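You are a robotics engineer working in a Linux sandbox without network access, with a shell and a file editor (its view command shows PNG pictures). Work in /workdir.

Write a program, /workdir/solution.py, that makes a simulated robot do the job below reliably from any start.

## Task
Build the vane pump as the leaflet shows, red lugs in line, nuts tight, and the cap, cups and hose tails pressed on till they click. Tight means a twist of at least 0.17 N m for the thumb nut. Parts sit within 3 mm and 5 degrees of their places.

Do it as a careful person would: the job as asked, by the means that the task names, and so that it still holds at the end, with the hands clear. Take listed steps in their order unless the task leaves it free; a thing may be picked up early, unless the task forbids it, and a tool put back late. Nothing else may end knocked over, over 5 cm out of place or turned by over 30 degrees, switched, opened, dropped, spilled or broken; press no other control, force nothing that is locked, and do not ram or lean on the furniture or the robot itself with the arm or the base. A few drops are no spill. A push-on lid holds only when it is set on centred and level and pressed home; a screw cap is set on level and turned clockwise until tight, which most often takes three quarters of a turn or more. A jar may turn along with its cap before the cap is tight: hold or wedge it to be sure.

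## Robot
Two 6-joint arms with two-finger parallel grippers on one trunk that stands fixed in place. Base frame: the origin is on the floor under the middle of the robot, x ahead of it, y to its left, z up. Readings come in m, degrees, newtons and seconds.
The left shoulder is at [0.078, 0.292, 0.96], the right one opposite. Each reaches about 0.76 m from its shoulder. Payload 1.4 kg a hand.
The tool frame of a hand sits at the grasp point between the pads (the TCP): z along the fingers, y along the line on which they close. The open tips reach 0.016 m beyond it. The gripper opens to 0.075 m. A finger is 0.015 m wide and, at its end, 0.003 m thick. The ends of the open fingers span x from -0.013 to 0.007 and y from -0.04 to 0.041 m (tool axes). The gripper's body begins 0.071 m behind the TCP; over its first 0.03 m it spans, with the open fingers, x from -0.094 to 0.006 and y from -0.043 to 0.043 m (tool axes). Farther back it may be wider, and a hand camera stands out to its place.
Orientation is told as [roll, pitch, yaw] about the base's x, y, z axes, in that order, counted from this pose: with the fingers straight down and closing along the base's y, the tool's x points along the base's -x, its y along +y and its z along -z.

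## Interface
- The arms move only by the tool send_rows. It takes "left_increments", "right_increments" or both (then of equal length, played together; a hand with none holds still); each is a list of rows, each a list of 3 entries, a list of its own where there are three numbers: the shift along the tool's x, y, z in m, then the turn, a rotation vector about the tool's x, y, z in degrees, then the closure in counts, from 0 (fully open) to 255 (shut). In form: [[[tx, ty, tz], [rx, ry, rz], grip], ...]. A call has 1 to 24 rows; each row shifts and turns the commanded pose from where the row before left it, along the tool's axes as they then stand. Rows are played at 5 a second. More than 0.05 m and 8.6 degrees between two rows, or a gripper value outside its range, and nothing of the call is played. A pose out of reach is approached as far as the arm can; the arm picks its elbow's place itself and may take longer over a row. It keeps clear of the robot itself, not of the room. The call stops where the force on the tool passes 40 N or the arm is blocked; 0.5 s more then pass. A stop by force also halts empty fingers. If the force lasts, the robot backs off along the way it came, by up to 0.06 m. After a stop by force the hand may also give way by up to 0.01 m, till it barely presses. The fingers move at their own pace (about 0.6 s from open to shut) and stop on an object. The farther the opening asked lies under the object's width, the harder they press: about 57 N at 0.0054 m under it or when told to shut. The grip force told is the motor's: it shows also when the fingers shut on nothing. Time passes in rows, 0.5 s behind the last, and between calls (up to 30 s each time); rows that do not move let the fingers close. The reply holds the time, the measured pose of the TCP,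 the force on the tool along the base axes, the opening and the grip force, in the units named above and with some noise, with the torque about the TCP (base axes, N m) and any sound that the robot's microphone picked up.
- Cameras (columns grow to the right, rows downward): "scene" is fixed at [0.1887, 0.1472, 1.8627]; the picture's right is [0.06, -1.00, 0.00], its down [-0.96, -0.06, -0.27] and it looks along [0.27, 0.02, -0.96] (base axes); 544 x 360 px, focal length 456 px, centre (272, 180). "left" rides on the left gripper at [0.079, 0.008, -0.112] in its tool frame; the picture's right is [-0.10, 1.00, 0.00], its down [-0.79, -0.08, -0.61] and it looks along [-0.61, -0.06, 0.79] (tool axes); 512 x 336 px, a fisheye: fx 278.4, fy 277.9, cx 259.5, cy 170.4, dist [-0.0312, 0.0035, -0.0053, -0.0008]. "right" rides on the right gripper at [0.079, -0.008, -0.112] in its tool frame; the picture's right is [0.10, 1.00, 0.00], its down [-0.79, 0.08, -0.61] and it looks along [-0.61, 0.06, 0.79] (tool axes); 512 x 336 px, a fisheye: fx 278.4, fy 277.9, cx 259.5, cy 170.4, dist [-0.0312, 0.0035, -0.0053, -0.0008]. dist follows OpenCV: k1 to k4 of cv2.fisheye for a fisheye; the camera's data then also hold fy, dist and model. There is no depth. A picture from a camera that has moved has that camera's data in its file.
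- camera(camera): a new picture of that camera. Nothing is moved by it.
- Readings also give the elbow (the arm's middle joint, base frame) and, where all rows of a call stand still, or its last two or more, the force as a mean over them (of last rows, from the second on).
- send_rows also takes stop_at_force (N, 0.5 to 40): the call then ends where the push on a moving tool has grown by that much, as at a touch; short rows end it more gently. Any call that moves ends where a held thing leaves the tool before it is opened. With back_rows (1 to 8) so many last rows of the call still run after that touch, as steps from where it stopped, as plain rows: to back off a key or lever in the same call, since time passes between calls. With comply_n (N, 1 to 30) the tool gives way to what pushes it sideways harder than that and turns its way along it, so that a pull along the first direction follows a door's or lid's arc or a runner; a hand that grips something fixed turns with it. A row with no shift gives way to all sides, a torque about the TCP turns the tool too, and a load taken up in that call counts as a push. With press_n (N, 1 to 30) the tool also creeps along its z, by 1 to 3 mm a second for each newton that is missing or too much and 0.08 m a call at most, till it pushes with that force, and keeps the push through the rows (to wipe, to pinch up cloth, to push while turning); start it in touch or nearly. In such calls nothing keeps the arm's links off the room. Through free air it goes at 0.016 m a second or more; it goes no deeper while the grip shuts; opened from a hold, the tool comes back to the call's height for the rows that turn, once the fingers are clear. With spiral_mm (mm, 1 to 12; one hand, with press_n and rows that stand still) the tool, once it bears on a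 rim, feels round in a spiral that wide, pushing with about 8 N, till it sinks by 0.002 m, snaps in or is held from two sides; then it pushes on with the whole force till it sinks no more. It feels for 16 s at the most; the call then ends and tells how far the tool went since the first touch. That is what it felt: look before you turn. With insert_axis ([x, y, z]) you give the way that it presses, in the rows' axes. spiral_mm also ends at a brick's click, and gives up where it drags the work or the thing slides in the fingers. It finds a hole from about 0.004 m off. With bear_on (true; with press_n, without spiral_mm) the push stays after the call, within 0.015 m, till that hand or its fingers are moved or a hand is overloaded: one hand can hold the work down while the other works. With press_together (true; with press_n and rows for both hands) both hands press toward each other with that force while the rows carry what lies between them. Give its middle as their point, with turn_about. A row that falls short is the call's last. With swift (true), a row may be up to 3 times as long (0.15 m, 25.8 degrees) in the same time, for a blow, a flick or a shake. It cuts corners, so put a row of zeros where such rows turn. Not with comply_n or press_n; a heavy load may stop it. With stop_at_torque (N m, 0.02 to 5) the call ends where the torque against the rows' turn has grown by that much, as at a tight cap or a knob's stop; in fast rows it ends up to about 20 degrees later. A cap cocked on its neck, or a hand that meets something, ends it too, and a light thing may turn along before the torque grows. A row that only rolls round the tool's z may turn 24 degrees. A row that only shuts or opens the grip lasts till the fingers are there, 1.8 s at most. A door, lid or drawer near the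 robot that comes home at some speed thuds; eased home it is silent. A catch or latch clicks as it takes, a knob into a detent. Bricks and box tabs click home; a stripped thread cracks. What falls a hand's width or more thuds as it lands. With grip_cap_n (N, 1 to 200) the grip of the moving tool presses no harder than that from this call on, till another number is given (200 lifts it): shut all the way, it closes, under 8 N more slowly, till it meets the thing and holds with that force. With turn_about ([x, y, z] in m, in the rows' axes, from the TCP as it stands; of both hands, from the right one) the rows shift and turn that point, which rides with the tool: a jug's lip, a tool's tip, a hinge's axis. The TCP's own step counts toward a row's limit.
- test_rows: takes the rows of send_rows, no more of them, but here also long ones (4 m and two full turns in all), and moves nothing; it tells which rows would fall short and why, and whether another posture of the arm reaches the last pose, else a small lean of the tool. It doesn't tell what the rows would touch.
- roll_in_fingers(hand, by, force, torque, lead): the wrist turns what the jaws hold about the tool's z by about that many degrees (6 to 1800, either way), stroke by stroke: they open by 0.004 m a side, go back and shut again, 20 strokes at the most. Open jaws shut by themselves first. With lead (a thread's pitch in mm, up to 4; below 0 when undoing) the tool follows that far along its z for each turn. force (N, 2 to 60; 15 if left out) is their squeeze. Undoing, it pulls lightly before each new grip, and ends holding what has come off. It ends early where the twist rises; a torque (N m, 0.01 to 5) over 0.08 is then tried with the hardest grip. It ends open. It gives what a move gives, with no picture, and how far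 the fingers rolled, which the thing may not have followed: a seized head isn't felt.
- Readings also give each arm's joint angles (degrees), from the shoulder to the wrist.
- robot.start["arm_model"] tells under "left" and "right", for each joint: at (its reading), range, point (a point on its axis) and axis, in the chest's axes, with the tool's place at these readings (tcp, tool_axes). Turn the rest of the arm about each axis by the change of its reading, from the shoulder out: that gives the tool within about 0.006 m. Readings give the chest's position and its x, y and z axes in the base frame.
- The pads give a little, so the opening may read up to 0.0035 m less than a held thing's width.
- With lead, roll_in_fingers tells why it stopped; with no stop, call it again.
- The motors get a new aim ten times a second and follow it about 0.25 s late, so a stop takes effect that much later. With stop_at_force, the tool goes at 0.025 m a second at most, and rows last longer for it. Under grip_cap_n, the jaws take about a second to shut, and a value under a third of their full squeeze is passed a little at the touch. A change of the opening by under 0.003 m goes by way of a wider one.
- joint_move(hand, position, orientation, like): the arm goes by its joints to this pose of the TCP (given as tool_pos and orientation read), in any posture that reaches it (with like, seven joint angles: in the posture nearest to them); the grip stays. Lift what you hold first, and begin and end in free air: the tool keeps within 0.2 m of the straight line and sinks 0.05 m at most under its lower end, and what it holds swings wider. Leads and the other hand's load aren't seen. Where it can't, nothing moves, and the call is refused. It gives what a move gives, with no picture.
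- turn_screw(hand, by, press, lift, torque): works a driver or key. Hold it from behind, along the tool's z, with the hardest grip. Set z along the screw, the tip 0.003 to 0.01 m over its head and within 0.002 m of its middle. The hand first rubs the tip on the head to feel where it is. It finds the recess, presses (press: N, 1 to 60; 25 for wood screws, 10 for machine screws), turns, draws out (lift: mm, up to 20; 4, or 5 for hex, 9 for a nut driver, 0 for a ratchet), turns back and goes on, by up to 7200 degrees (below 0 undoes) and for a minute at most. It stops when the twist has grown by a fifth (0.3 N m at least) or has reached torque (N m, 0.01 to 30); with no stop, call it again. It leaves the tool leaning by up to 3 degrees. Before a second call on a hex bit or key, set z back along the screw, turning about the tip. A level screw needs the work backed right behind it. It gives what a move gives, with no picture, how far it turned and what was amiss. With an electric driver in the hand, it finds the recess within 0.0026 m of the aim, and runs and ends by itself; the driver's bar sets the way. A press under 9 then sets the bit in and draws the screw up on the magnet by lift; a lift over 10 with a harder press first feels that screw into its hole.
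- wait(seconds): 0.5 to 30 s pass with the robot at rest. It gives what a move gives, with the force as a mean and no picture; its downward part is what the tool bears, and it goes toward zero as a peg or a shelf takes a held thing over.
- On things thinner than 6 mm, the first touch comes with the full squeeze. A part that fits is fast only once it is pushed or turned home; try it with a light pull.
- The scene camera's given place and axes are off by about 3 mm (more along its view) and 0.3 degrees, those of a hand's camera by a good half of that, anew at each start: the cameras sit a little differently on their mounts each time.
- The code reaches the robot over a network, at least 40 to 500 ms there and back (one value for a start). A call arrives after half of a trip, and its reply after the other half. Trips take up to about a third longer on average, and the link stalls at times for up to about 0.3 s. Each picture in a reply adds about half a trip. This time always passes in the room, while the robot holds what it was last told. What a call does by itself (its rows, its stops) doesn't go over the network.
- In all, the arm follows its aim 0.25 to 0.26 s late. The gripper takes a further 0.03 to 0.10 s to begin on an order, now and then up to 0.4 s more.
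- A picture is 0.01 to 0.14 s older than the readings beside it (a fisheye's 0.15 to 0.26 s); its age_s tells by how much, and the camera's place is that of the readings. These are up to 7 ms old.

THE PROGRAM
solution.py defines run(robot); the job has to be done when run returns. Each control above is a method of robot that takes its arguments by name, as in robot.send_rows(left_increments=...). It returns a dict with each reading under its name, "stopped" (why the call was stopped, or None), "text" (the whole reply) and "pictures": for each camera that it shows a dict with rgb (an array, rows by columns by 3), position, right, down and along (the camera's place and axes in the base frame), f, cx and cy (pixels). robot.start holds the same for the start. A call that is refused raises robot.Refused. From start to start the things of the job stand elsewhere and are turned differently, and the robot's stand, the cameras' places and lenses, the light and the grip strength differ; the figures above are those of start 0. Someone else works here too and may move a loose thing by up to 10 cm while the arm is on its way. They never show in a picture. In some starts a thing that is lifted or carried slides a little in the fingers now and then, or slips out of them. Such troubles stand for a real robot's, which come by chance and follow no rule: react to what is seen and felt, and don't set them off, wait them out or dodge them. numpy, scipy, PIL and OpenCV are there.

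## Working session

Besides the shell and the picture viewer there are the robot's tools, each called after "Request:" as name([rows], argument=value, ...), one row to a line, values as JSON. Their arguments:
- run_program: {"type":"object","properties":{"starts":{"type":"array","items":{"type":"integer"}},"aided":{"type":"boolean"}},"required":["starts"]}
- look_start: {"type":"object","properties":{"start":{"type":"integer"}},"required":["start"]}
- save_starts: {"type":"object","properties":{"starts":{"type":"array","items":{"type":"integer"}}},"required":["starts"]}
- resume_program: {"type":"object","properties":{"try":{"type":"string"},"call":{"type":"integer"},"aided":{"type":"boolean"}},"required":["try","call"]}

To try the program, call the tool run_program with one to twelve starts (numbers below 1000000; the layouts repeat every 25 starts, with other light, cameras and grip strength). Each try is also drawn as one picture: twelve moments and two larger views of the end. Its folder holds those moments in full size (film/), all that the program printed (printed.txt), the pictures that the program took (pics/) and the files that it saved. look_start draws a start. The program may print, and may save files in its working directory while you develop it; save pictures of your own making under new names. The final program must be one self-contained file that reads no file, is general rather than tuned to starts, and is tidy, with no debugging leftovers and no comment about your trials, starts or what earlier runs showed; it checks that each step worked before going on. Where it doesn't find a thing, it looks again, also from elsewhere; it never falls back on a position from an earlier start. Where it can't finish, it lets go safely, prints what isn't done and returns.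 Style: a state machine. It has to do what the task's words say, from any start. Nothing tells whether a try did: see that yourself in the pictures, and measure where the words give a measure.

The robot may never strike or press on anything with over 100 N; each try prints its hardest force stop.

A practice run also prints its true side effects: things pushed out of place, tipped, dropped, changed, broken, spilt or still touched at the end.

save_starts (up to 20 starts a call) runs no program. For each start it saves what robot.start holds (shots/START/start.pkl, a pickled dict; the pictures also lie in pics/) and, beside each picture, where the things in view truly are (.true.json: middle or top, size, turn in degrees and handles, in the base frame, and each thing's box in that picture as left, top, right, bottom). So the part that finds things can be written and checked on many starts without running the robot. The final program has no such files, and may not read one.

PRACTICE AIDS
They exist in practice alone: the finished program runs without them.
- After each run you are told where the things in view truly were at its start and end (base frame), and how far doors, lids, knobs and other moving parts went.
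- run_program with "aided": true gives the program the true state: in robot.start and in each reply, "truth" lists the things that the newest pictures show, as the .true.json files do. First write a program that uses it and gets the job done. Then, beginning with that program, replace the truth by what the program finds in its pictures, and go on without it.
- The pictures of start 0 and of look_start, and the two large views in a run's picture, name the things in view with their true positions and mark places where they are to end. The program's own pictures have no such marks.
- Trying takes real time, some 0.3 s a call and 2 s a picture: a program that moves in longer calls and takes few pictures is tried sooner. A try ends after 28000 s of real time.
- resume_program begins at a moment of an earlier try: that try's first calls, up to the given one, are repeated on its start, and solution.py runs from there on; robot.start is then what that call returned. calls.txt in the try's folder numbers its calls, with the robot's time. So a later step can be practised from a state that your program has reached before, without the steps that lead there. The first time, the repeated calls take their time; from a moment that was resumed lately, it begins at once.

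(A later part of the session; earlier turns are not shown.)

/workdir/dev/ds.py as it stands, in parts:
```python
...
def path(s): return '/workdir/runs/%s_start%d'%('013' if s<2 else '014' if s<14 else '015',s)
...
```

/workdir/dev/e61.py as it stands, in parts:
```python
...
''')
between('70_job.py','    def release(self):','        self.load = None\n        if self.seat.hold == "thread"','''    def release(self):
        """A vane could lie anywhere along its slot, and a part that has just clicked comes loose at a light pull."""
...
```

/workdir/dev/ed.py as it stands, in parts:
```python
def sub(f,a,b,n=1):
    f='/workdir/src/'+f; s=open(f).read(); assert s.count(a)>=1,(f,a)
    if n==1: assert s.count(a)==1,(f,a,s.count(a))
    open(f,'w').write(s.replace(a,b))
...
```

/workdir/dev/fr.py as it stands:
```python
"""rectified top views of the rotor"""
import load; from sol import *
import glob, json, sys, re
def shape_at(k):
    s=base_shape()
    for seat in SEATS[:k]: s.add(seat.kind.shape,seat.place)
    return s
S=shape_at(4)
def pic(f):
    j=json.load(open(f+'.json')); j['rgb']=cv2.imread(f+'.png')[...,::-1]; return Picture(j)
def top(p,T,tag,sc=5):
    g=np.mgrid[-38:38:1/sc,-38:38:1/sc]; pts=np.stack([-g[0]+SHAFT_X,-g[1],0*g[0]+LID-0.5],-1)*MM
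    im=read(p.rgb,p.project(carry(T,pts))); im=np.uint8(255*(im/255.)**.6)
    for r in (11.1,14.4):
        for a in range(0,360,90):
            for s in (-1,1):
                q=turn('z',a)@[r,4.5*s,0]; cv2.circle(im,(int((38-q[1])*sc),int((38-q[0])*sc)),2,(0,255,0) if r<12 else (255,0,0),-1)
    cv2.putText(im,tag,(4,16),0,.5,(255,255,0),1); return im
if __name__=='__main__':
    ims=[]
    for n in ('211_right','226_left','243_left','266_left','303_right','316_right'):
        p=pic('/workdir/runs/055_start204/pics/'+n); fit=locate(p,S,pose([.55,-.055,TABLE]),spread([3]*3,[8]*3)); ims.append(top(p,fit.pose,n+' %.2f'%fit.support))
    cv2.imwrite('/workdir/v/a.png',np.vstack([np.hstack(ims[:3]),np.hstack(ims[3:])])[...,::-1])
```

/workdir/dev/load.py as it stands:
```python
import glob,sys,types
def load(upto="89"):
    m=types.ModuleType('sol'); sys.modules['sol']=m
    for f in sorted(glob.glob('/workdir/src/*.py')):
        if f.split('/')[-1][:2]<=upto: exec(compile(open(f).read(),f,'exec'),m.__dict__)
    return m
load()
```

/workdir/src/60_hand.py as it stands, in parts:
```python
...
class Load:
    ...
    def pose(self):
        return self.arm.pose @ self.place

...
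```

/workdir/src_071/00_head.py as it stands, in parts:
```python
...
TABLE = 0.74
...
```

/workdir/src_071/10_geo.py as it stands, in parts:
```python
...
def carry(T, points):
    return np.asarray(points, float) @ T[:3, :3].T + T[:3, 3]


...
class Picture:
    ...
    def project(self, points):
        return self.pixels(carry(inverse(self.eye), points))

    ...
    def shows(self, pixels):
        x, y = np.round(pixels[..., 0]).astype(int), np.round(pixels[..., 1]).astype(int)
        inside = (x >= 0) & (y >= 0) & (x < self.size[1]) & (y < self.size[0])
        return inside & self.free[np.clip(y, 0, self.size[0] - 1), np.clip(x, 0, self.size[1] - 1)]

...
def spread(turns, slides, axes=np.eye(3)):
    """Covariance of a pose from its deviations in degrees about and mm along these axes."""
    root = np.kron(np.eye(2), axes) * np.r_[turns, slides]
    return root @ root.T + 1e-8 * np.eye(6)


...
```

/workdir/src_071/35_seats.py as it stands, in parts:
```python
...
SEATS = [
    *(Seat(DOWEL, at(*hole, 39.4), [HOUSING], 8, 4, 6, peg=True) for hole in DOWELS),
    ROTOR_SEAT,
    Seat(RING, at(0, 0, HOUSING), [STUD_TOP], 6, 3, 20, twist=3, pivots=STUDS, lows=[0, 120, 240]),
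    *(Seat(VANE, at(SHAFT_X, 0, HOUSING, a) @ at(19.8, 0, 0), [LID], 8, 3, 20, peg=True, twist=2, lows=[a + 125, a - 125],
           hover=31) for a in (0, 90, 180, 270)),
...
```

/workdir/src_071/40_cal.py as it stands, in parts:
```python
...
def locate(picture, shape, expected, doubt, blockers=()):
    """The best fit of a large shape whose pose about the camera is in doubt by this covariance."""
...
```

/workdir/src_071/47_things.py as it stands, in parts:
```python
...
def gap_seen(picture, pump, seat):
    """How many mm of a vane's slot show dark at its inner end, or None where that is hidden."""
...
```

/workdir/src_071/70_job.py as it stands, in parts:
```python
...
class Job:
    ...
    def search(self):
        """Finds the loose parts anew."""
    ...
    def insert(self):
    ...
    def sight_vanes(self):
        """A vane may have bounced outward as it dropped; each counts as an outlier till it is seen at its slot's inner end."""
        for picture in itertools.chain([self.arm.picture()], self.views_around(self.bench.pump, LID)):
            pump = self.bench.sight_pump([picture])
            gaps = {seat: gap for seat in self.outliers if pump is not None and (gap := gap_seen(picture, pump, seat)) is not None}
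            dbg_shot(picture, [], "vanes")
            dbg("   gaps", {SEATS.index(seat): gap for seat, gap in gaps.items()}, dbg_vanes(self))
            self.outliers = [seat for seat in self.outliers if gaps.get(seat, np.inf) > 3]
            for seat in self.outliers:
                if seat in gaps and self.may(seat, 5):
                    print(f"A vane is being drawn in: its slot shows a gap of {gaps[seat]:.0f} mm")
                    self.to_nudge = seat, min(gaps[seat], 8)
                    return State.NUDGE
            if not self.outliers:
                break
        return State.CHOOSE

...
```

View /workdir/v/a.png

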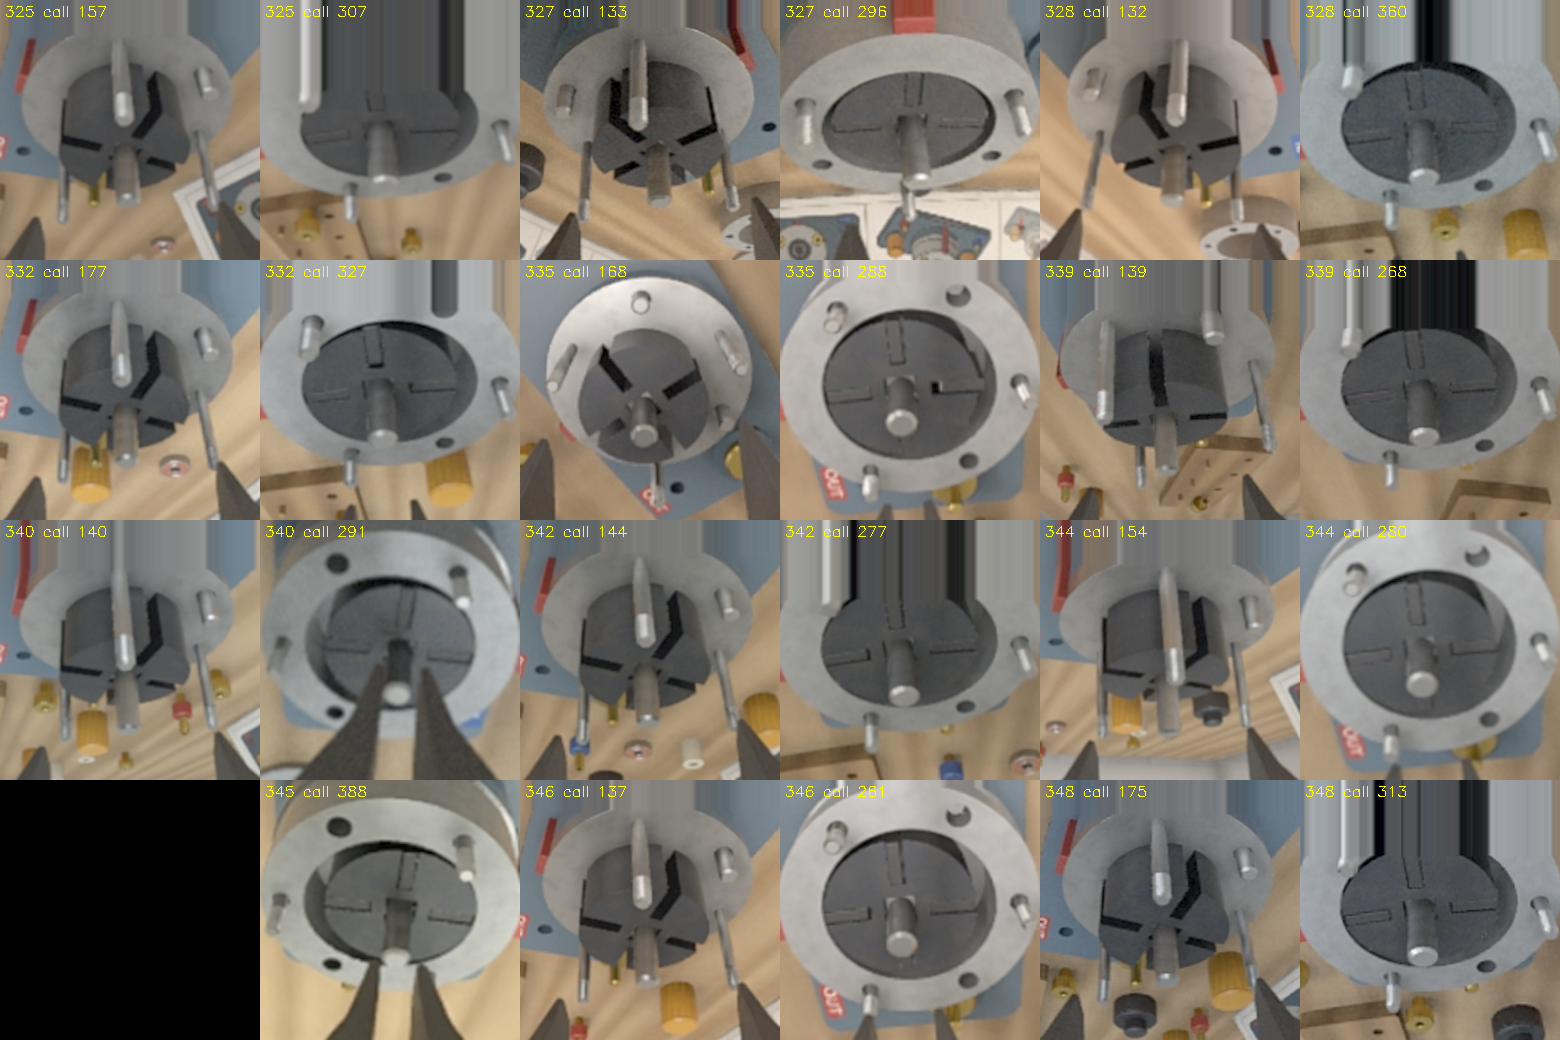

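```bash
cd /workdir/dev && cat > fg.py <<'E'
from fr import *
PUMP={0:(.55,.095),2:(.5,.095),3:(.45,-.055),7:(.5,-.005),10:(.45,.095),14:(.5,-.005),15:(.45,-.055),17:(.5,-.005),19:(.5,.095),20:(.5,-.005),21:(.45,.045),23:(.5,-.005)}
LAST={325:307,327:296,328:360,332:327,335:288,339:268,340:291,342:277,344:280,346:261,348:313}
num=lambda f:int(re.search(r'(\d+)_\w+\.json',f)[1]); ims=[]
for st,last in list(LAST.items())[int(sys.argv[1])::2]:
    P=pose([*PUMP[st%25],TABLE]); c=carry(P,[0,0,.08]); L=[]
    for f in sorted(glob.glob(f'/workdir/runs/071_start{st}/pics/*t.json'),key=num):
        if not last-(70 if st==327 else 3)<=num(f)<=last+22: continue
        p=pic(f[:-5])
        if math.dist(p.eye[:3,3],c)>.3 or not p.shows(p.project(c)): continue
        fit=locate(p,S,P,spread([3]*3,[8]*3))
        if fit.support<.5: continue
        g=[gap_seen(p,fit.pose,s) for s in SEATS[4:8]]; print(st,num(f),'%.2f'%fit.support,g,flush=True)
        cv2.imwrite(f'/workdir/v/g_{st}_{num(f)}.png',top(p,fit.pose,f'{st} {num(f)}',4)[...,::-1])
E
rm -f ../v/g_*; (timeout 200 python fg.py 0 > /tmp/a0 2>&1 & timeout 200 python fg.py 1 > /tmp/a1 2>&1; wait); sort /tmp/a0 /tmp/a1
```

```text
325 306 0.61 [np.float64(0.0), np.float64(0.0), np.float64(0.0), None]
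325 307 0.60 [np.float64(0.0), np.float64(0.0), np.float64(0.0), None]
325 311 0.74 [None, np.float64(0.0), np.float64(0.0), np.float64(0.0)]
325 322 0.66 [None, np.float64(0.0), np.float64(0.0), np.float64(0.0)]
327 233 0.77 [None, np.float64(0.5), np.float64(0.5), np.float64(11.0)]
327 246 0.69 [np.float64(0.0), np.float64(1.0), np.float64(1.0), None]
327 257 0.66 [np.float64(0.0), np.float64(0.0), np.float64(0.0), None]
327 258 0.69 [np.float64(0.0), np.float64(0.0), np.float64(0.0), None]
327 262 0.72 [None, np.float64(0.0), np.float64(0.0), np.float64(4.0)]
327 266 0.76 [None, np.float64(0.0), np.float64(0.0), np.float64(3.75)]
327 273 0.75 [None, np.float64(0.0), np.float64(0.0), np.float64(3.75)]
327 277 0.75 [None, np.float64(0.0), np.float64(0.0), np.float64(4.25)]
327 285 0.76 [None, np.float64(0.0), np.float64(0.0), np.float64(3.25)]
327 288 0.76 [None, np.float64(0.0), np.float64(0.0), np.float64(3.0)]
327 296 0.75 [None, np.float64(0.0), np.float64(0.0), np.float64(0.0)]
328 359 0.63 [np.float64(0.0), np.float64(0.0), np.float64(0.0), None]
328 360 0.64 [np.float64(0.0), np.float64(0.0), np.float64(0.0), None]
328 364 0.67 [None, np.float64(0.0), np.float64(0.0), np.float64(0.0)]
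332 326 0.65 [np.float64(1.75), np.float64(2.5), np.float64(0.0), None]
332 327 0.66 [np.float64(1.75), np.float64(2.75), np.float64(0.0), None]
332 331 0.77 [None, np.float64(1.75), np.float64(0.0), np.float64(0.0)]
335 287 0.67 [np.float64(3.75), np.float64(0.75), np.float64(0.0), None]
335 288 0.68 [np.float64(2.75), np.float64(0.75), np.float64(0.0), None]
335 293 0.65 [None, np.float64(0.0), np.float64(0.0), np.float64(0.0)]
339 267 0.67 [np.float64(0.0), np.float64(0.0), np.float64(0.0), None]
339 268 0.67 [np.float64(0.0), np.float64(0.0), np.float64(0.0), None]
339 272 0.73 [None, np.float64(0.0), np.float64(0.0), np.float64(0.0)]
340 290 0.66 [np.float64(0.0), None, np.float64(0.0), np.float64(0.0)]
340 291 0.65 [np.float64(0.0), None, np.float64(0.0), np.float64(0.0)]
340 295 0.67 [None, np.float64(0.0), np.float64(0.0), np.float64(0.0)]
342 276 0.66 [np.float64(0.0), np.float64(0.0), np.float64(1.5), None]
342 277 0.66 [np.float64(0.0), np.float64(0.0), np.float64(1.25), None]
342 282 0.77 [None, np.float64(0.0), np.float64(1.5), np.float64(0.0)]
342 298 0.51 [None, np.float64(0.0), np.float64(1.25), np.float64(0.0)]
344 279 0.67 [np.float64(0.0), np.float64(0.0), np.float64(0.0), None]
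344 280 0.67 [np.float64(0.0), np.float64(0.0), np.float64(0.0), None]
344 285 0.79 [None, np.float64(0.0), np.float64(0.0), np.float64(0.0)]
346 260 0.70 [np.float64(0.0), np.float64(0.0), np.float64(1.75), None]
346 261 0.71 [np.float64(0.0), np.float64(0.0), np.float64(1.75), None]
346 266 0.79 [None, np.float64(0.0), np.float64(1.5), np.float64(0.0)]
348 312 0.69 [np.float64(1.0), np.float64(0.0), np.float64(0.0), None]
348 313 0.68 [np.float64(1.0), np.float64(0.0), np.float64(0.25), None]
348 317 0.76 [None, np.float64(0.0), np.float64(0.0), np.float64(3.0)]
```

```bash
cd /workdir && grep -h "gaps" runs/06[5-8]_*/log.txt | sed 's/np.float64//g' | cut -c1-200; cd dev; python - <<'E'
from fr import *
ims=[]
for st,n,xy in ((335,'287',(.45,.095)),(335,'288',(.45,.095)),(348,'317',(.5,-.005)),(332,'327',(.5,-.005)),(332,'331',(.5,-.005)),(327,'296',(.5,.095))):
    f=glob.glob(f'/workdir/runs/071_start{st}/pics/{n}_*.json')[0]; p=pic(f[:-5]); fit=locate(p,S,pose([*xy,TABLE]),spread([3]*3,[8]*3)); ims.append(top(p,fit.pose,f'{st} {n}',6.5))
cv2.imwrite('/workdir/v/b.png',np.vstack([np.hstack(ims[:3]),np.hstack(ims[3:])])[...,::-1])
E
```

```text
   gaps {5: (4.5), 6: (0.0), 7: (4.75)} TRUE [(4, 27, 0), (5, 24, 0), (6, 20, 0), (7, 25, 0)]
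   gaps {5: (4.0), 7: (5.75)} TRUE [(4, 27, 0), (5, 24, 0), (6, 20, 0), (7, 25, 0)]
   gaps {5: (0.0), 7: (6.0)} TRUE [(4, 27, 0), (5, 20, 0), (6, 20, 0), (7, 25, 0)]
   gaps {7: (0.0)} TRUE [(4, 27, 0), (5, 20, 0), (6, 20, 0), (7, 19, 0)]
   gaps {} TRUE [(4, 27, 0), (5, 20, 0), (6, 20, 0), (7, 19, 0)]
   gaps {4: (7.5)} TRUE [(4, 27, 0), (5, 20, 0), (6, 20, 0), (7, 19, 0)]
   gaps {} TRUE [(4, 27, 0), (5, 20, 0), (6, 20, 0), (7, 20, 0)]
   gaps {} TRUE [(4, 27, 0), (5, 20, 0), (6, 20, 0), (7, 20, 0)]
   gaps {4: (7.5)} TRUE [(4, 27, 0), (5, 20, 0), (6, 20, 0), (7, 20, 0)]
   gaps {} TRUE [(4, 27, 0), (5, 20, 0), (6, 20, 0), (7, 20, 0)]
   gaps {} TRUE [(4, 27, 0), (5, 20, 0), (6, 20, 0), (7, 20, 0)]
   gaps {4: (7.75)} TRUE [(4, 27, 0), (5, 20, 0), (6, 20, 0), (7, 20, 0)]
   gaps {} TRUE [(4, 27, 0), (5, 20, 0), (6, 20, 0), (7, 20, 0)]
   gaps {} TRUE [(4, 27, 0), (5, 20, 0), (6, 20, 0), (7, 20, 0)]
   gaps {4: (8.0)} TRUE [(4, 27, 0), (5, 20, 0), (6, 20, 0), (7, 20, 0)]
   gaps {} TRUE [(4, 27, 0), (5, 20, 0), (6, 20, 0), (7, 20, 0)]
   gaps {} TRUE [(4, 27, 0), (5, 20, 0), (6, 20, 0), (7, 20, 0)]
   gaps {4: (8.75)} TRUE [(4, 27, 0), (5, 20, 0), (6, 20, 0), (7, 20, 0)]
   gaps {4: (8.5)} TRUE [(4, 27, 0), (5, 20, 0), (6, 20, 0), (7, 20, 0)]
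   gaps {4: (8.0)} TRUE [(4, 27, 0), (5, 20, 0), (6, 20, 0), (7, 20, 0)]
   gaps {} TRUE [(4, 27, 0), (5, 20, 0), (6, 20, 0), (7, 20, 0)]
   gaps {4: (8.0), 6: (0.0), 7: (6.5)} TRUE [(4, 27, 0, 0), (6, 20, 0, 0), (7, 25, 0, 0)]
   gaps {4: (0.0), 7: (7.0)} TRUE [(4, 19, 0, 0), (6, 20, 0, 0), (7, 25, 0, 0)]
   gaps {5: (4.0), 7: (0.0)} TRUE [(4, 20, 0, 0), (5, 24, 0, 0), (6, 20, 0, 0), (7, 19, 0, 0)]
   gaps {5: (0.0)} TRUE [(4, 20, 0, 0), (5, 20, 0, 0), (6, 20, 0, 0), (7, 19, 0, 0)]
   gaps {4: (1.5), 6: (1.75), 7: (7.0)} TRUE [(4, 21, 0, 0), (5, 23, 0, 0), (6, 21, 0, 0), (7, 25, 0, 0)]
   gaps {5: (4.25), 7: (0.0)} TRUE [(5, 23, 0, 0), (6, 21, 0, 0), (7, 20, 0, 0)]
   gaps {5: (0.0)} TRUE [(4, 21, 0, 0), (5, 20, 0, 0), (6, 21, 0, 0), (7, 19, 0, 0)]
```

View /workdir/v/b.png

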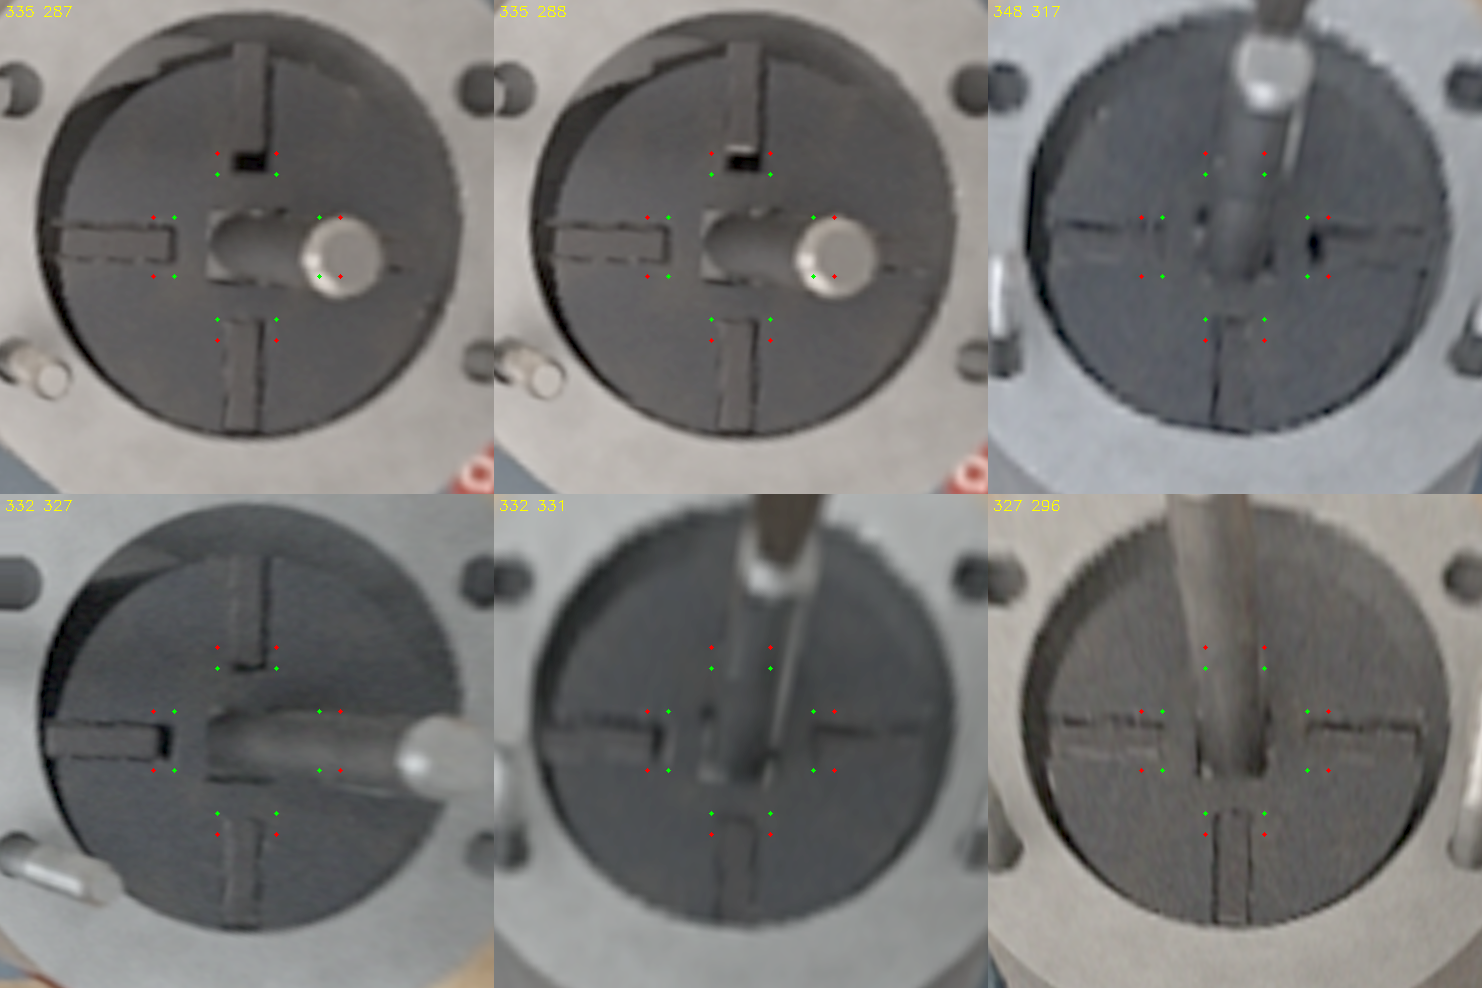

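```bash
cd /workdir && python - <<'E'
import sys
sys.path.insert(0,'dev')
from ed import *
sub('70_job.py','gaps.get(seat, np.inf) > 3]','gaps.get(seat, np.inf) > 2.3]')
sub('70_job.py','{gaps[seat]:.0f} mm','{gaps[seat]:.1f} mm')
E
python dev/build.py final && diff final_071.py solution.py; cp solution.py final_072.py
```

```text
2678 lines
2624c2624
<             self.outliers = [seat for seat in self.outliers if gaps.get(seat, np.inf) > 3]
---
>             self.outliers = [seat for seat in self.outliers if gaps.get(seat, np.inf) > 2.3]
2627c2627
<                     print(f"A vane is being drawn in: its slot shows a gap of {gaps[seat]:.0f} mm")
---
>                     print(f"A vane is being drawn in: its slot shows a gap of {gaps[seat]:.1f} mm")
```

Request:
run_program(starts=[352,353,357,358,360,363,364,367,373,374])

```text
start 352: the program ran to its end; ended at 1868 s after 807 calls; force stops 0; side effects: none; picture: runs/072_start352/film.png
truly, at the start (base frame, m): slotted rotor middle [0.634, 0.195, 0.755], turned -83.0 degrees; cylinder ring middle [0.516, 0.326, 0.755], turned -175.0 degrees; end plate middle [0.564, 0.467, 0.75], turned -79.0 degrees; carbon vane middle [0.388, 0.489, 0.763], turned -14.0 degrees; carbon vane middle [0.38, 0.458, 0.763], turned -14.0 degrees; carbon vane middle [0.372, 0.427, 0.763], turned -14.0 degrees; carbon vane middle [0.364, 0.396, 0.763], turned -14.0 degrees; dowel pin middle [0.382, -0.007, 0.754], turned 8.0 degrees; dowel pin middle [0.406, -0.305, 0.754], turned -16.0 degrees; ball bearing middle [0.611, -0.064, 0.744], turned -150.0 degrees; felt filter middle [0.587, -0.18, 0.753], turned 151.0 degrees; felt filter middle [0.732, -0.244, 0.753], turned 49.0 degrees; thumb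 nut middle [0.357, 0.163, 0.752], turned -148.0 degrees; thumb nut middle [0.48, -0.253, 0.769], turned -61.0 degrees; thumb nut middle [0.314, 0.058, 0.752], turned -17.0 degrees; blue hose tail middle [0.629, 0.002, 0.761], turned -5.0 degrees
truly, at the end (base frame, m): cylinder ring middle [0.497, 0.095, 0.807], turned -90.0 degrees; end plate middle [0.497, 0.095, 0.832], turned -90.0 degrees; thumb nut middle [0.542, 0.095, 0.842], turned -144.0 degrees; thumb nut middle [0.48, 0.059, 0.842], turned -27.0 degrees; thumb nut middle [0.48, 0.131, 0.842], turned -2.0 degrees; blue hose tail middle [0.463, 0.183, 0.768], turned -19.0 degrees; red hose tail middle [0.463, 0.007, 0.768], turned 41.0 degrees; bearing cap middle [0.497, 0.095, 0.848], turned -74.0 degrees; filter cup middle [0.515, 0.007, 0.785], turned 22.0 degrees; filter cup middle [0.515, 0.183, 0.785], turned 88.0 degrees; vane rack middle [0.375, 0.441, 0.748], turned -104.0 degrees; parts board middle [0.444, -0.164, 0.753], turned -78.0 degrees; knurled nut middle [0.462, 0.595, 0.75], turned -90.0 degrees; guide roller middle [0.532, 0.595, 0.76], turned -90.0 degrees; vane pump base middle [0.497, 0.095, 0.794], turned -90.0 degrees
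Fitted 20 of 20 parts
Nuts tightened with 0.40, 0.33, 0.45 N m

start 353: the program ran to its end; ended at 1567 s after 740 calls; force stops 0; side effects: none; picture: runs/072_start353/film.png
truly, at the start (base frame, m): slotted rotor middle [0.571, -0.071, 0.755], turned -118.0 degrees; cylinder ring middle [0.461, 0.159, 0.755], turned -113.0 degrees; end plate middle [0.485, 0.337, 0.75], turned -75.0 degrees; carbon vane middle [0.319, 0.227, 0.763], turned -18.0 degrees; carbon vane middle [0.309, 0.196, 0.763], turned -18.0 degrees; carbon vane middle [0.299, 0.166, 0.763], turned -18.0 degrees; carbon vane middle [0.289, 0.136, 0.763], turned -18.0 degrees; dowel pin middle [0.431, -0.425, 0.754], turned -153.0 degrees; dowel pin middle [0.362, -0.064, 0.754], turned 48.0 degrees; ball bearing middle [0.292, 0.025, 0.744], turned 28.0 degrees; felt filter middle [0.325, -0.076, 0.753], turned -150.0 degrees; felt filter middle [0.567, -0.254, 0.753], turned 122.0 degrees; thumb nut middle [0.341, -0.156, 0.752], turned 29.0 degrees; thumb nut middle [0.378, -0.393, 0.769], turned 154.0 degrees; thumb nut middle [0.45, -0.216, 0.752], turned -42.0 degrees; blue hose tail middle [0.529, -0.354, 0.761], turned -152.0 degrees
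truly, at the end (base frame, m): cylinder ring middle [0.447, -0.054, 0.807], turned -90.0 degrees; end plate middle [0.447, -0.054, 0.832], turned -90.0 degrees; felt filter middle [0.464, 0.033, 0.785], turned -124.0 degrees; thumb nut middle [0.43, -0.019, 0.842], turned 31.0 degrees; thumb nut middle [0.492, -0.055, 0.842], turned 176.0 degrees; thumb nut middle [0.43, -0.091, 0.842], turned -23.0 degrees; blue hose tail middle [0.413, 0.033, 0.768], turned -78.0 degrees; red hose tail middle [0.413, -0.143, 0.768], turned 32.0 degrees; bearing cap middle [0.447, -0.054, 0.848], turned -12.0 degrees; filter cup middle [0.465, 0.033, 0.785], turned 148.0 degrees; filter cup middle [0.465, -0.143, 0.785], turned -129.0 degrees; knurled nut middle [0.347, 0.445, 0.75], turned -90.0 degrees; parts board middle [0.362, -0.32, 0.753], turned -90.0 degrees; knurled nut middle [0.412, 0.445, 0.75], turned -90.0 degrees; spacer collar middle [0.347, 0.51, 0.747], turned -44.0 degrees; vane rack middle [0.303, 0.18, 0.748], turned -108.0 degrees
Fitted 20 of 20 parts
Nuts tightened with 0.40, 0.32, 0.46 N m

start 357: the program ran to its end; ended at 1892 s after 824 calls; force stops 0; side effects: none; picture: runs/072_start357/film.png
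truly, at the start (base frame, m): slotted rotor middle [0.413, 0.169, 0.755], turned 88.0 degrees; cylinder ring middle [0.573, 0.182, 0.755], turned 89.0 degrees; end plate middle [0.517, 0.352, 0.75], turned 126.0 degrees; carbon vane middle [0.389, 0.35, 0.763], turned -22.0 degrees; carbon vane middle [0.377, 0.32, 0.763], turned -22.0 degrees; carbon vane middle [0.365, 0.291, 0.763], turned -22.0 degrees; carbon vane middle [0.353, 0.261, 0.763], turned -22.0 degrees; dowel pin middle [0.516, -0.278, 0.754], turned 31.0 degrees; ball bearing middle [0.613, -0.144, 0.744], turned 7.0 degrees; felt filter middle [0.355, -0.118, 0.753], turned -31.0 degrees; felt filter middle [0.657, -0.374, 0.753], turned -53.0 degrees; thumb nut middle [0.381, -0.033, 0.752], turned -33.0 degrees; thumb nut middle [0.354, 0.066, 0.752], turned 95.0 degrees; thumb nut middle [0.442, -0.211, 0.769], turned -167.0 degrees; blue hose tail middle [0.706, -0.331, 0.761], turned 69.0 degrees; red hose tail middle [0.401, -0.424, 0.761], turned 0.0 degrees
truly, at the end (base frame, m): cylinder ring middle [0.498, -0.005, 0.807], turned -90.0 degrees; end plate middle [0.498, -0.005, 0.832], turned -90.0 degrees; felt filter middle [0.514, 0.083, 0.785], turned 5.0 degrees; felt filter middle [0.515, -0.093, 0.785], turned -17.0 degrees; thumb nut middle [0.48, 0.031, 0.842], turned -56.0 degrees; thumb nut middle [0.48, -0.041, 0.842], turned 76.0 degrees; thumb nut middle [0.542, -0.005, 0.842], turned -160.0 degrees; blue hose tail middle [0.463, 0.083, 0.768], turned 69.0 degrees; red hose tail middle [0.463, -0.093, 0.768], turned 66.0 degrees; bearing cap middle [0.497, -0.005, 0.848], turned -106.0 degrees; filter cup middle [0.515, -0.093, 0.785], turned 67.0 degrees; filter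 cup middle [0.515, 0.083, 0.785], turned 167.0 degrees; vane rack middle [0.373, 0.308, 0.748], turned -111.0 degrees; knurled nut middle [0.397, 0.495, 0.75], turned -90.0 degrees; parts board middle [0.417, -0.26, 0.753], turned -90.0 degrees; knurled nut middle [0.462, 0.495, 0.75], turned -90.0 degrees
Fitted 20 of 20 parts
Nuts tightened with 0.36, 0.38, 0.40 N m

start 358: the program ran to its end; ended at 1553 s after 752 calls; force stops 0; side effects: none; picture: runs/072_start358/film.png
truly, at the start (base frame, m): slotted rotor middle [0.29, 0.149, 0.755], turned -122.0 degrees; cylinder ring middle [0.506, 0.204, 0.755], turned 42.0 degrees; end plate middle [0.534, 0.39, 0.75], turned 58.0 degrees; carbon vane middle [0.314, 0.379, 0.763], turned 19.0 degrees; carbon vane middle [0.324, 0.349, 0.763], turned 19.0 degrees; carbon vane middle [0.335, 0.319, 0.763], turned 19.0 degrees; carbon vane middle [0.346, 0.288, 0.763], turned 19.0 degrees; dowel pin middle [0.615, 0.005, 0.754], turned -174.0 degrees; dowel pin middle [0.669, -0.3, 0.754], turned -12.0 degrees; ball bearing middle [0.28, -0.211, 0.744], turned 62.0 degrees; felt filter middle [0.338, 0.023, 0.753], turned 67.0 degrees; felt filter middle [0.595, -0.118, 0.753], turned 33.0 degrees; thumb nut middle [0.545, 0.089, 0.752], turned -124.0 degrees; thumb nut middle [0.429, -0.227, 0.752], turned -114.0 degrees; thumb nut middle [0.548, -0.313, 0.752], turned 117.0 degrees; blue hose tail middle [0.599, -0.252, 0.761], turned 88.0 degrees
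truly, at the end (base frame, m): cylinder ring middle [0.447, -0.004, 0.807], turned -90.0 degrees; end plate middle [0.448, -0.004, 0.832], turned -90.0 degrees; felt filter middle [0.464, 0.083, 0.785], turned 52.0 degrees; thumb nut middle [0.492, -0.005, 0.842], turned -145.0 degrees; thumb nut middle [0.43, -0.041, 0.842], turned -70.0 degrees; thumb nut middle [0.43, 0.031, 0.842], turned 157.0 degrees; blue hose tail middle [0.413, 0.083, 0.768], turned 60.0 degrees; red hose tail middle [0.413, -0.093, 0.768], turned -175.0 degrees; bearing cap middle [0.447, -0.004, 0.848], turned 167.0 degrees; filter cup middle [0.465, -0.093, 0.785], turned 175.0 degrees; filter cup middle [0.465, 0.083, 0.785], turned 19.0 degrees; vane rack middle [0.33, 0.333, 0.748], turned -71.0 degrees; knurled nut middle [0.347, 0.495, 0.75], turned -90.0 degrees; parts board middle [0.367, -0.26, 0.753], turned -90.0 degrees; knurled nut middle [0.412, 0.495, 0.75], turned -90.0 degrees; guide roller middle [0.482, 0.495, 0.76], turned -90.0 degrees
Fitted 20 of 20 parts
Nuts tightened with 0.30, 0.37, 0.31 N m

start 360: the program ran to its end; ended at 1560 s after 759 calls; force stops 0; side effects: none; picture: runs/072_start360/film.png
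truly, at the start (base frame, m): slotted rotor middle [0.262, 0.308, 0.755], turned -132.0 degrees; cylinder ring middle [0.534, 0.325, 0.755], turned -98.0 degrees; end plate middle [0.539, 0.486, 0.75], turned -34.0 degrees; carbon vane middle [0.393, 0.514, 0.763], turned -13.0 degrees; carbon vane middle [0.386, 0.483, 0.763], turned -13.0 degrees; carbon vane middle [0.379, 0.451, 0.763], turned -13.0 degrees; carbon vane middle [0.372, 0.42, 0.763], turned -13.0 degrees; dowel pin middle [0.225, 0.014, 0.754], turned 138.0 degrees; ball bearing middle [0.408, 0.332, 0.744], turned 178.0 degrees; felt filter middle [0.57, 0.015, 0.753], turned -25.0 degrees; felt filter middle [0.564, -0.062, 0.753], turned 85.0 degrees; thumb nut middle [0.483, -0.054, 0.752], turned 150.0 degrees; thumb nut middle [0.342, 0.084, 0.752], turned -41.0 degrees; thumb nut middle [0.277, -0.193, 0.752], turned 175.0 degrees; blue hose tail middle [0.571, -0.142, 0.761], turned 64.0 degrees; red hose tail middle [0.425, -0.309, 0.761], turned -8.0 degrees
truly, at the end (base frame, m): cylinder ring middle [0.447, 0.096, 0.807], turned -90.0 degrees; end plate middle [0.448, 0.096, 0.832], turned -90.0 degrees; thumb nut middle [0.43, 0.131, 0.842], turned 151.0 degrees; thumb nut middle [0.492, 0.095, 0.842], turned -45.0 degrees; thumb nut middle [0.43, 0.059, 0.842], turned 152.0 degrees; blue hose tail middle [0.413, 0.183, 0.768], turned 81.0 degrees; red hose tail middle [0.413, 0.007, 0.768], turned 46.0 degrees; bearing cap middle [0.447, 0.096, 0.848], turned 6.0 degrees; filter cup middle [0.465, 0.007, 0.785], turned -128.0 degrees; filter cup middle [0.465, 0.183, 0.785], turned -117.0 degrees; knurled nut middle [0.347, 0.595, 0.75], turned -90.0 degrees; parts board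 middle [0.367, -0.16, 0.753], turned -90.0 degrees; knurled nut middle [0.412, 0.595, 0.75], turned -90.0 degrees; spacer collar middle [0.347, 0.66, 0.747], turned -44.0 degrees; guide roller middle [0.482, 0.595, 0.76], turned -90.0 degrees; spacer collar middle [0.412, 0.66, 0.747], turned 25.0 degrees
Fitted 20 of 20 parts
Nuts tightened with 0.40, 0.33, 0.41 N m

start 363: the program ran to its end; ended at 1643 s after 719 calls; force stops 0; side effects: none; picture: runs/072_start363/film.png
truly, at the start (base frame, m): slotted rotor middle [0.302, 0.059, 0.755], turned 153.0 degrees; cylinder ring middle [0.475, 0.305, 0.755], turned -120.0 degrees; end plate middle [0.531, 0.451, 0.75], turned 94.0 degrees; carbon vane middle [0.271, 0.423, 0.763], turned -16.0 degrees; carbon vane middle [0.262, 0.392, 0.763], turned -16.0 degrees; carbon vane middle [0.254, 0.361, 0.763], turned -16.0 degrees; carbon vane middle [0.245, 0.331, 0.763], turned -16.0 degrees; dowel pin middle [0.341, -0.284, 0.754], turned -24.0 degrees; dowel pin middle [0.518, -0.151, 0.754], turned -95.0 degrees; ball bearing middle [0.238, -0.048, 0.744], turned -126.0 degrees; felt filter middle [0.576, 0.012, 0.753], turned 91.0 degrees; felt filter middle [0.549, -0.074, 0.753], turned 180.0 degrees; thumb nut middle [0.325, 0.134, 0.752], turned 124.0 degrees; thumb nut middle [0.614, -0.249, 0.752], turned -164.0 degrees; thumb nut middle [0.331, -0.062, 0.769], turned 94.0 degrees; blue hose tail middle [0.231, -0.122, 0.761], turned 19.0 degrees
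truly, at the end (base frame, m): cylinder ring middle [0.447, 0.095, 0.807], turned -90.0 degrees; end plate middle [0.447, 0.095, 0.832], turned -90.0 degrees; thumb nut middle [0.492, 0.095, 0.842], turned 155.0 degrees; thumb nut middle [0.43, 0.059, 0.842], turned -108.0 degrees; thumb nut middle [0.43, 0.131, 0.842], turned 102.0 degrees; blue hose tail middle [0.413, 0.183, 0.768], turned 79.0 degrees; red hose tail middle [0.413, 0.007, 0.768], turned 1.0 degrees; bearing cap middle [0.447, 0.095, 0.848], turned -40.0 degrees; filter cup middle [0.465, 0.007, 0.785], turned 61.0 degrees; filter cup middle [0.465, 0.183, 0.785], turned -22.0 degrees; vane rack middle [0.257, 0.376, 0.748], turned -106.0 degrees; parts board middle [0.372, -0.15, 0.753], turned -87.0 degrees; guide roller middle [0.482, 0.595, 0.76], turned -90.0 degrees; vane pump base middle [0.447, 0.095, 0.794], turned -90.0 degrees; guide roller middle [0.542, 0.595, 0.76], turned -90.0 degrees
A vane is being drawn in: its slot shows a gap of 3.2 mm
Fitted 20 of 20 parts
Nuts tightened with 0.32, 0.43, 0.37 N m

start 364: the program ran to its end; ended at 1715 s after 741 calls; force stops 0; side effects: none; picture: runs/072_start364/film.png
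truly, at the start (base frame, m): slotted rotor middle [0.619, 0.081, 0.755], turned -173.0 degrees; cylinder ring middle [0.53, 0.211, 0.755], turned -90.0 degrees; end plate middle [0.604, 0.345, 0.75], turned -20.0 degrees; carbon vane middle [0.358, 0.252, 0.763], turned 30.0 degrees; carbon vane middle [0.374, 0.225, 0.763], turned 30.0 degrees; carbon vane middle [0.391, 0.197, 0.763], turned 30.0 degrees; carbon vane middle [0.407, 0.17, 0.763], turned 30.0 degrees; dowel pin middle [0.523, -0.356, 0.758], turned 85.0 degrees; dowel pin middle [0.413, -0.148, 0.754], turned 39.0 degrees; ball bearing middle [0.344, 0.078, 0.744], turned 177.0 degrees; felt filter middle [0.613, -0.119, 0.753], turned 101.0 degrees; felt filter middle [0.607, -0.012, 0.753], turned -136.0 degrees; thumb nut middle [0.343, -0.065, 0.752], turned 67.0 degrees; thumb nut middle [0.545, -0.254, 0.769], turned -174.0 degrees; thumb nut middle [0.345, -0.386, 0.752], turned 30.0 degrees; blue hose tail middle [0.391, 0.034, 0.761], turned -88.0 degrees
truly, at the end (base frame, m): cylinder ring middle [0.498, -0.005, 0.807], turned -90.0 degrees; end plate middle [0.497, -0.005, 0.832], turned -90.0 degrees; thumb nut middle [0.542, -0.005, 0.842], turned 42.0 degrees; thumb nut middle [0.48, -0.041, 0.842], turned -153.0 degrees; thumb nut middle [0.48, 0.031, 0.842], turned 85.0 degrees; blue hose tail middle [0.463, 0.083, 0.768], turned -73.0 degrees; red hose tail middle [0.463, -0.093, 0.768], turned -125.0 degrees; bearing cap middle [0.497, -0.005, 0.848], turned -46.0 degrees; filter cup middle [0.515, 0.083, 0.785], turned 107.0 degrees; filter cup middle [0.515, -0.093, 0.785], turned -42.0 degrees; vane rack middle [0.382, 0.212, 0.748], turned -60.0 degrees; spacer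 collar middle [0.397, 0.56, 0.747], turned -44.0 degrees; parts board middle [0.522, -0.281, 0.753], turned -107.0 degrees; spacer collar middle [0.462, 0.56, 0.747], turned 25.0 degrees; guide roller middle [0.532, 0.495, 0.76], turned -90.0 degrees; spacer collar middle [0.397, 0.62, 0.747], turned -67.0 degrees
Fitted 20 of 20 parts
Nuts tightened with 0.41, 0.32, 0.48 N m

start 367: the program ran to its end; ended at 1902 s after 860 calls; force stops 0; side effects: none; picture: runs/072_start367/film.png
truly, at the start (base frame, m): slotted rotor middle [0.41, 0.178, 0.755], turned 55.0 degrees; cylinder ring middle [0.538, 0.201, 0.755], turned -113.0 degrees; end plate middle [0.66, 0.392, 0.75], turned -90.0 degrees; carbon vane middle [0.416, 0.404, 0.763], turned 31.0 degrees; carbon vane middle [0.432, 0.376, 0.763], turned 31.0 degrees; carbon vane middle [0.448, 0.349, 0.763], turned 31.0 degrees; carbon vane middle [0.464, 0.321, 0.763], turned 31.0 degrees; dowel pin middle [0.404, 0.033, 0.754], turned 42.0 degrees; dowel pin middle [0.344, 0.074, 0.754], turned -128.0 degrees; ball bearing middle [0.586, -0.207, 0.744], turned 20.0 degrees; felt filter middle [0.636, -0.181, 0.753], turned -157.0 degrees; felt filter middle [0.322, -0.146, 0.753], turned 42.0 degrees; thumb nut middle [0.325, -0.054, 0.752], turned 44.0 degrees; thumb nut middle [0.632, -0.396, 0.752], turned 112.0 degrees; thumb nut middle [0.373, -0.385, 0.752], turned 24.0 degrees; blue hose tail middle [0.519, -0.193, 0.761], turned 172.0 degrees
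truly, at the end (base frame, m): cylinder ring middle [0.498, -0.005, 0.807], turned -90.0 degrees; end plate middle [0.497, -0.005, 0.832], turned -90.0 degrees; thumb nut middle [0.542, -0.005, 0.842], turned 65.0 degrees; thumb nut middle [0.48, 0.031, 0.842], turned 150.0 degrees; thumb nut middle [0.48, -0.041, 0.842], turned 174.0 degrees; blue hose tail middle [0.463, 0.083, 0.768], turned 141.0 degrees; red hose tail middle [0.463, -0.093, 0.768], turned -95.0 degrees; bearing cap middle [0.496, -0.005, 0.848], turned 67.0 degrees; filter cup middle [0.515, -0.093, 0.785], turned -158.0 degrees; filter cup middle [0.515, 0.083, 0.785], turned 20.0 degrees; knurled nut middle [0.397, 0.495, 0.75], turned -90.0 degrees; vane rack middle [0.44, 0.363, 0.748], turned -59.0 degrees; parts board middle [0.417, -0.26, 0.753], turned -90.0 degrees; knurled nut middle [0.462, 0.495, 0.75], turned -90.0 degrees; spacer collar middle [0.397, 0.56, 0.747], turned -44.0 degrees; spacer collar middle [0.462, 0.56, 0.747], turned 25.0 degrees
Fitted 20 of 20 parts
Nuts tightened with 0.39, 0.42, 0.34 N m

start 373: the program ran to its end; ended at 1651 s after 829 calls; force stops 0; side effects: none; picture: runs/072_start373/film.png
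truly, at the start (base frame, m): slotted rotor middle [0.319, 0.173, 0.755], turned -5.0 degrees; cylinder ring middle [0.504, 0.204, 0.755], turned 86.0 degrees; end plate middle [0.662, 0.345, 0.75], turned -47.0 degrees; carbon vane middle [0.507, 0.4, 0.763], turned -38.0 degrees; carbon vane middle [0.487, 0.375, 0.763], turned -38.0 degrees; carbon vane middle [0.467, 0.35, 0.763], turned -38.0 degrees; carbon vane middle [0.448, 0.325, 0.763], turned -38.0 degrees; dowel pin middle [0.365, 0.078, 0.754], turned -177.0 degrees; dowel pin middle [0.517, -0.315, 0.754], turned 128.0 degrees; ball bearing middle [0.306, -0.064, 0.744], turned -156.0 degrees; felt filter middle [0.606, -0.452, 0.753], turned 23.0 degrees; felt filter middle [0.302, -0.118, 0.753], turned -171.0 degrees; thumb nut middle [0.475, -0.168, 0.752], turned 172.0 degrees; thumb nut middle [0.393, -0.108, 0.752], turned 0.0 degrees; thumb nut middle [0.437, -0.417, 0.752], turned 80.0 degrees; blue hose tail middle [0.379, -0.028, 0.761], turned -96.0 degrees
truly, at the end (base frame, m): cylinder ring middle [0.497, -0.005, 0.807], turned -90.0 degrees; end plate middle [0.497, -0.005, 0.832], turned -90.0 degrees; thumb nut middle [0.48, 0.031, 0.842], turned 163.0 degrees; thumb nut middle [0.48, -0.041, 0.842], turned -136.0 degrees; thumb nut middle [0.542, -0.005, 0.842], turned 126.0 degrees; blue hose tail middle [0.463, 0.083, 0.768], turned -79.0 degrees; red hose tail middle [0.463, -0.093, 0.768], turned -124.0 degrees; bearing cap middle [0.496, -0.005, 0.848], turned 15.0 degrees; filter cup middle [0.515, 0.083, 0.785], turned 104.0 degrees; filter cup middle [0.515, -0.093, 0.785], turned -61.0 degrees; parts board middle [0.417, -0.26, 0.753], turned -90.0 degrees; vane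 rack middle [0.477, 0.362, 0.748], turned -128.0 degrees; guide roller middle [0.532, 0.495, 0.76], turned -90.0 degrees; guide roller middle [0.592, 0.495, 0.76], turned -90.0 degrees
Fitted 20 of 20 parts
Nuts tightened with 0.36, 0.45, 0.30 N m

start 374: the program ran to its end; ended at 1894 s after 798 calls; force stops 0; side effects: none; picture: runs/072_start374/film.png
truly, at the start (base frame, m): slotted rotor middle [0.344, 0.262, 0.755], turned 12.0 degrees; cylinder ring middle [0.449, 0.346, 0.755], turned 175.0 degrees; end plate middle [0.462, 0.485, 0.75], turned 109.0 degrees; carbon vane middle [0.275, 0.351, 0.763], turned -5.0 degrees; carbon vane middle [0.272, 0.319, 0.763], turned -5.0 degrees; carbon vane middle [0.269, 0.287, 0.763], turned -5.0 degrees; carbon vane middle [0.266, 0.255, 0.763], turned -5.0 degrees; dowel pin middle [0.302, 0.138, 0.754], turned -31.0 degrees; dowel pin middle [0.477, -0.101, 0.754], turned 84.0 degrees; ball bearing middle [0.264, -0.027, 0.744], turned -145.0 degrees; felt filter middle [0.24, -0.162, 0.753], turned -31.0 degrees; felt filter middle [0.685, -0.139, 0.753], turned 112.0 degrees; thumb nut middle [0.64, -0.144, 0.752], turned -165.0 degrees; thumb nut middle [0.32, 0.002, 0.752], turned 123.0 degrees; thumb nut middle [0.595, -0.308, 0.752], turned 10.0 degrees; blue hose tail middle [0.574, 0.07, 0.761], turned 112.0 degrees
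truly, at the end (base frame, m): cylinder ring middle [0.447, 0.095, 0.807], turned -90.0 degrees; end plate middle [0.447, 0.095, 0.832], turned -90.0 degrees; thumb nut middle [0.43, 0.059, 0.842], turned -141.0 degrees; thumb nut middle [0.492, 0.095, 0.842], turned 166.0 degrees; thumb nut middle [0.43, 0.131, 0.842], turned 56.0 degrees; blue hose tail middle [0.413, 0.183, 0.768], turned 170.0 degrees; red hose tail middle [0.413, 0.007, 0.768], turned 162.0 degrees; bearing cap middle [0.447, 0.095, 0.848], turned -113.0 degrees; filter cup middle [0.465, 0.007, 0.785], turned -98.0 degrees; filter cup middle [0.465, 0.183, 0.785], turned -92.0 degrees; vane rack middle [0.27, 0.304, 0.748], turned -95.0 degrees; parts board middle [0.367, -0.16, 0.753], turned -90.0 degrees; vane pump base middle [0.447, 0.095, 0.794], turned -90.0 degrees; guide roller middle [0.542, 0.595, 0.76], turned -90.0 degrees
Fitted 20 of 20 parts
Nuts tightened with 0.36, 0.34, 0.31 N m
```

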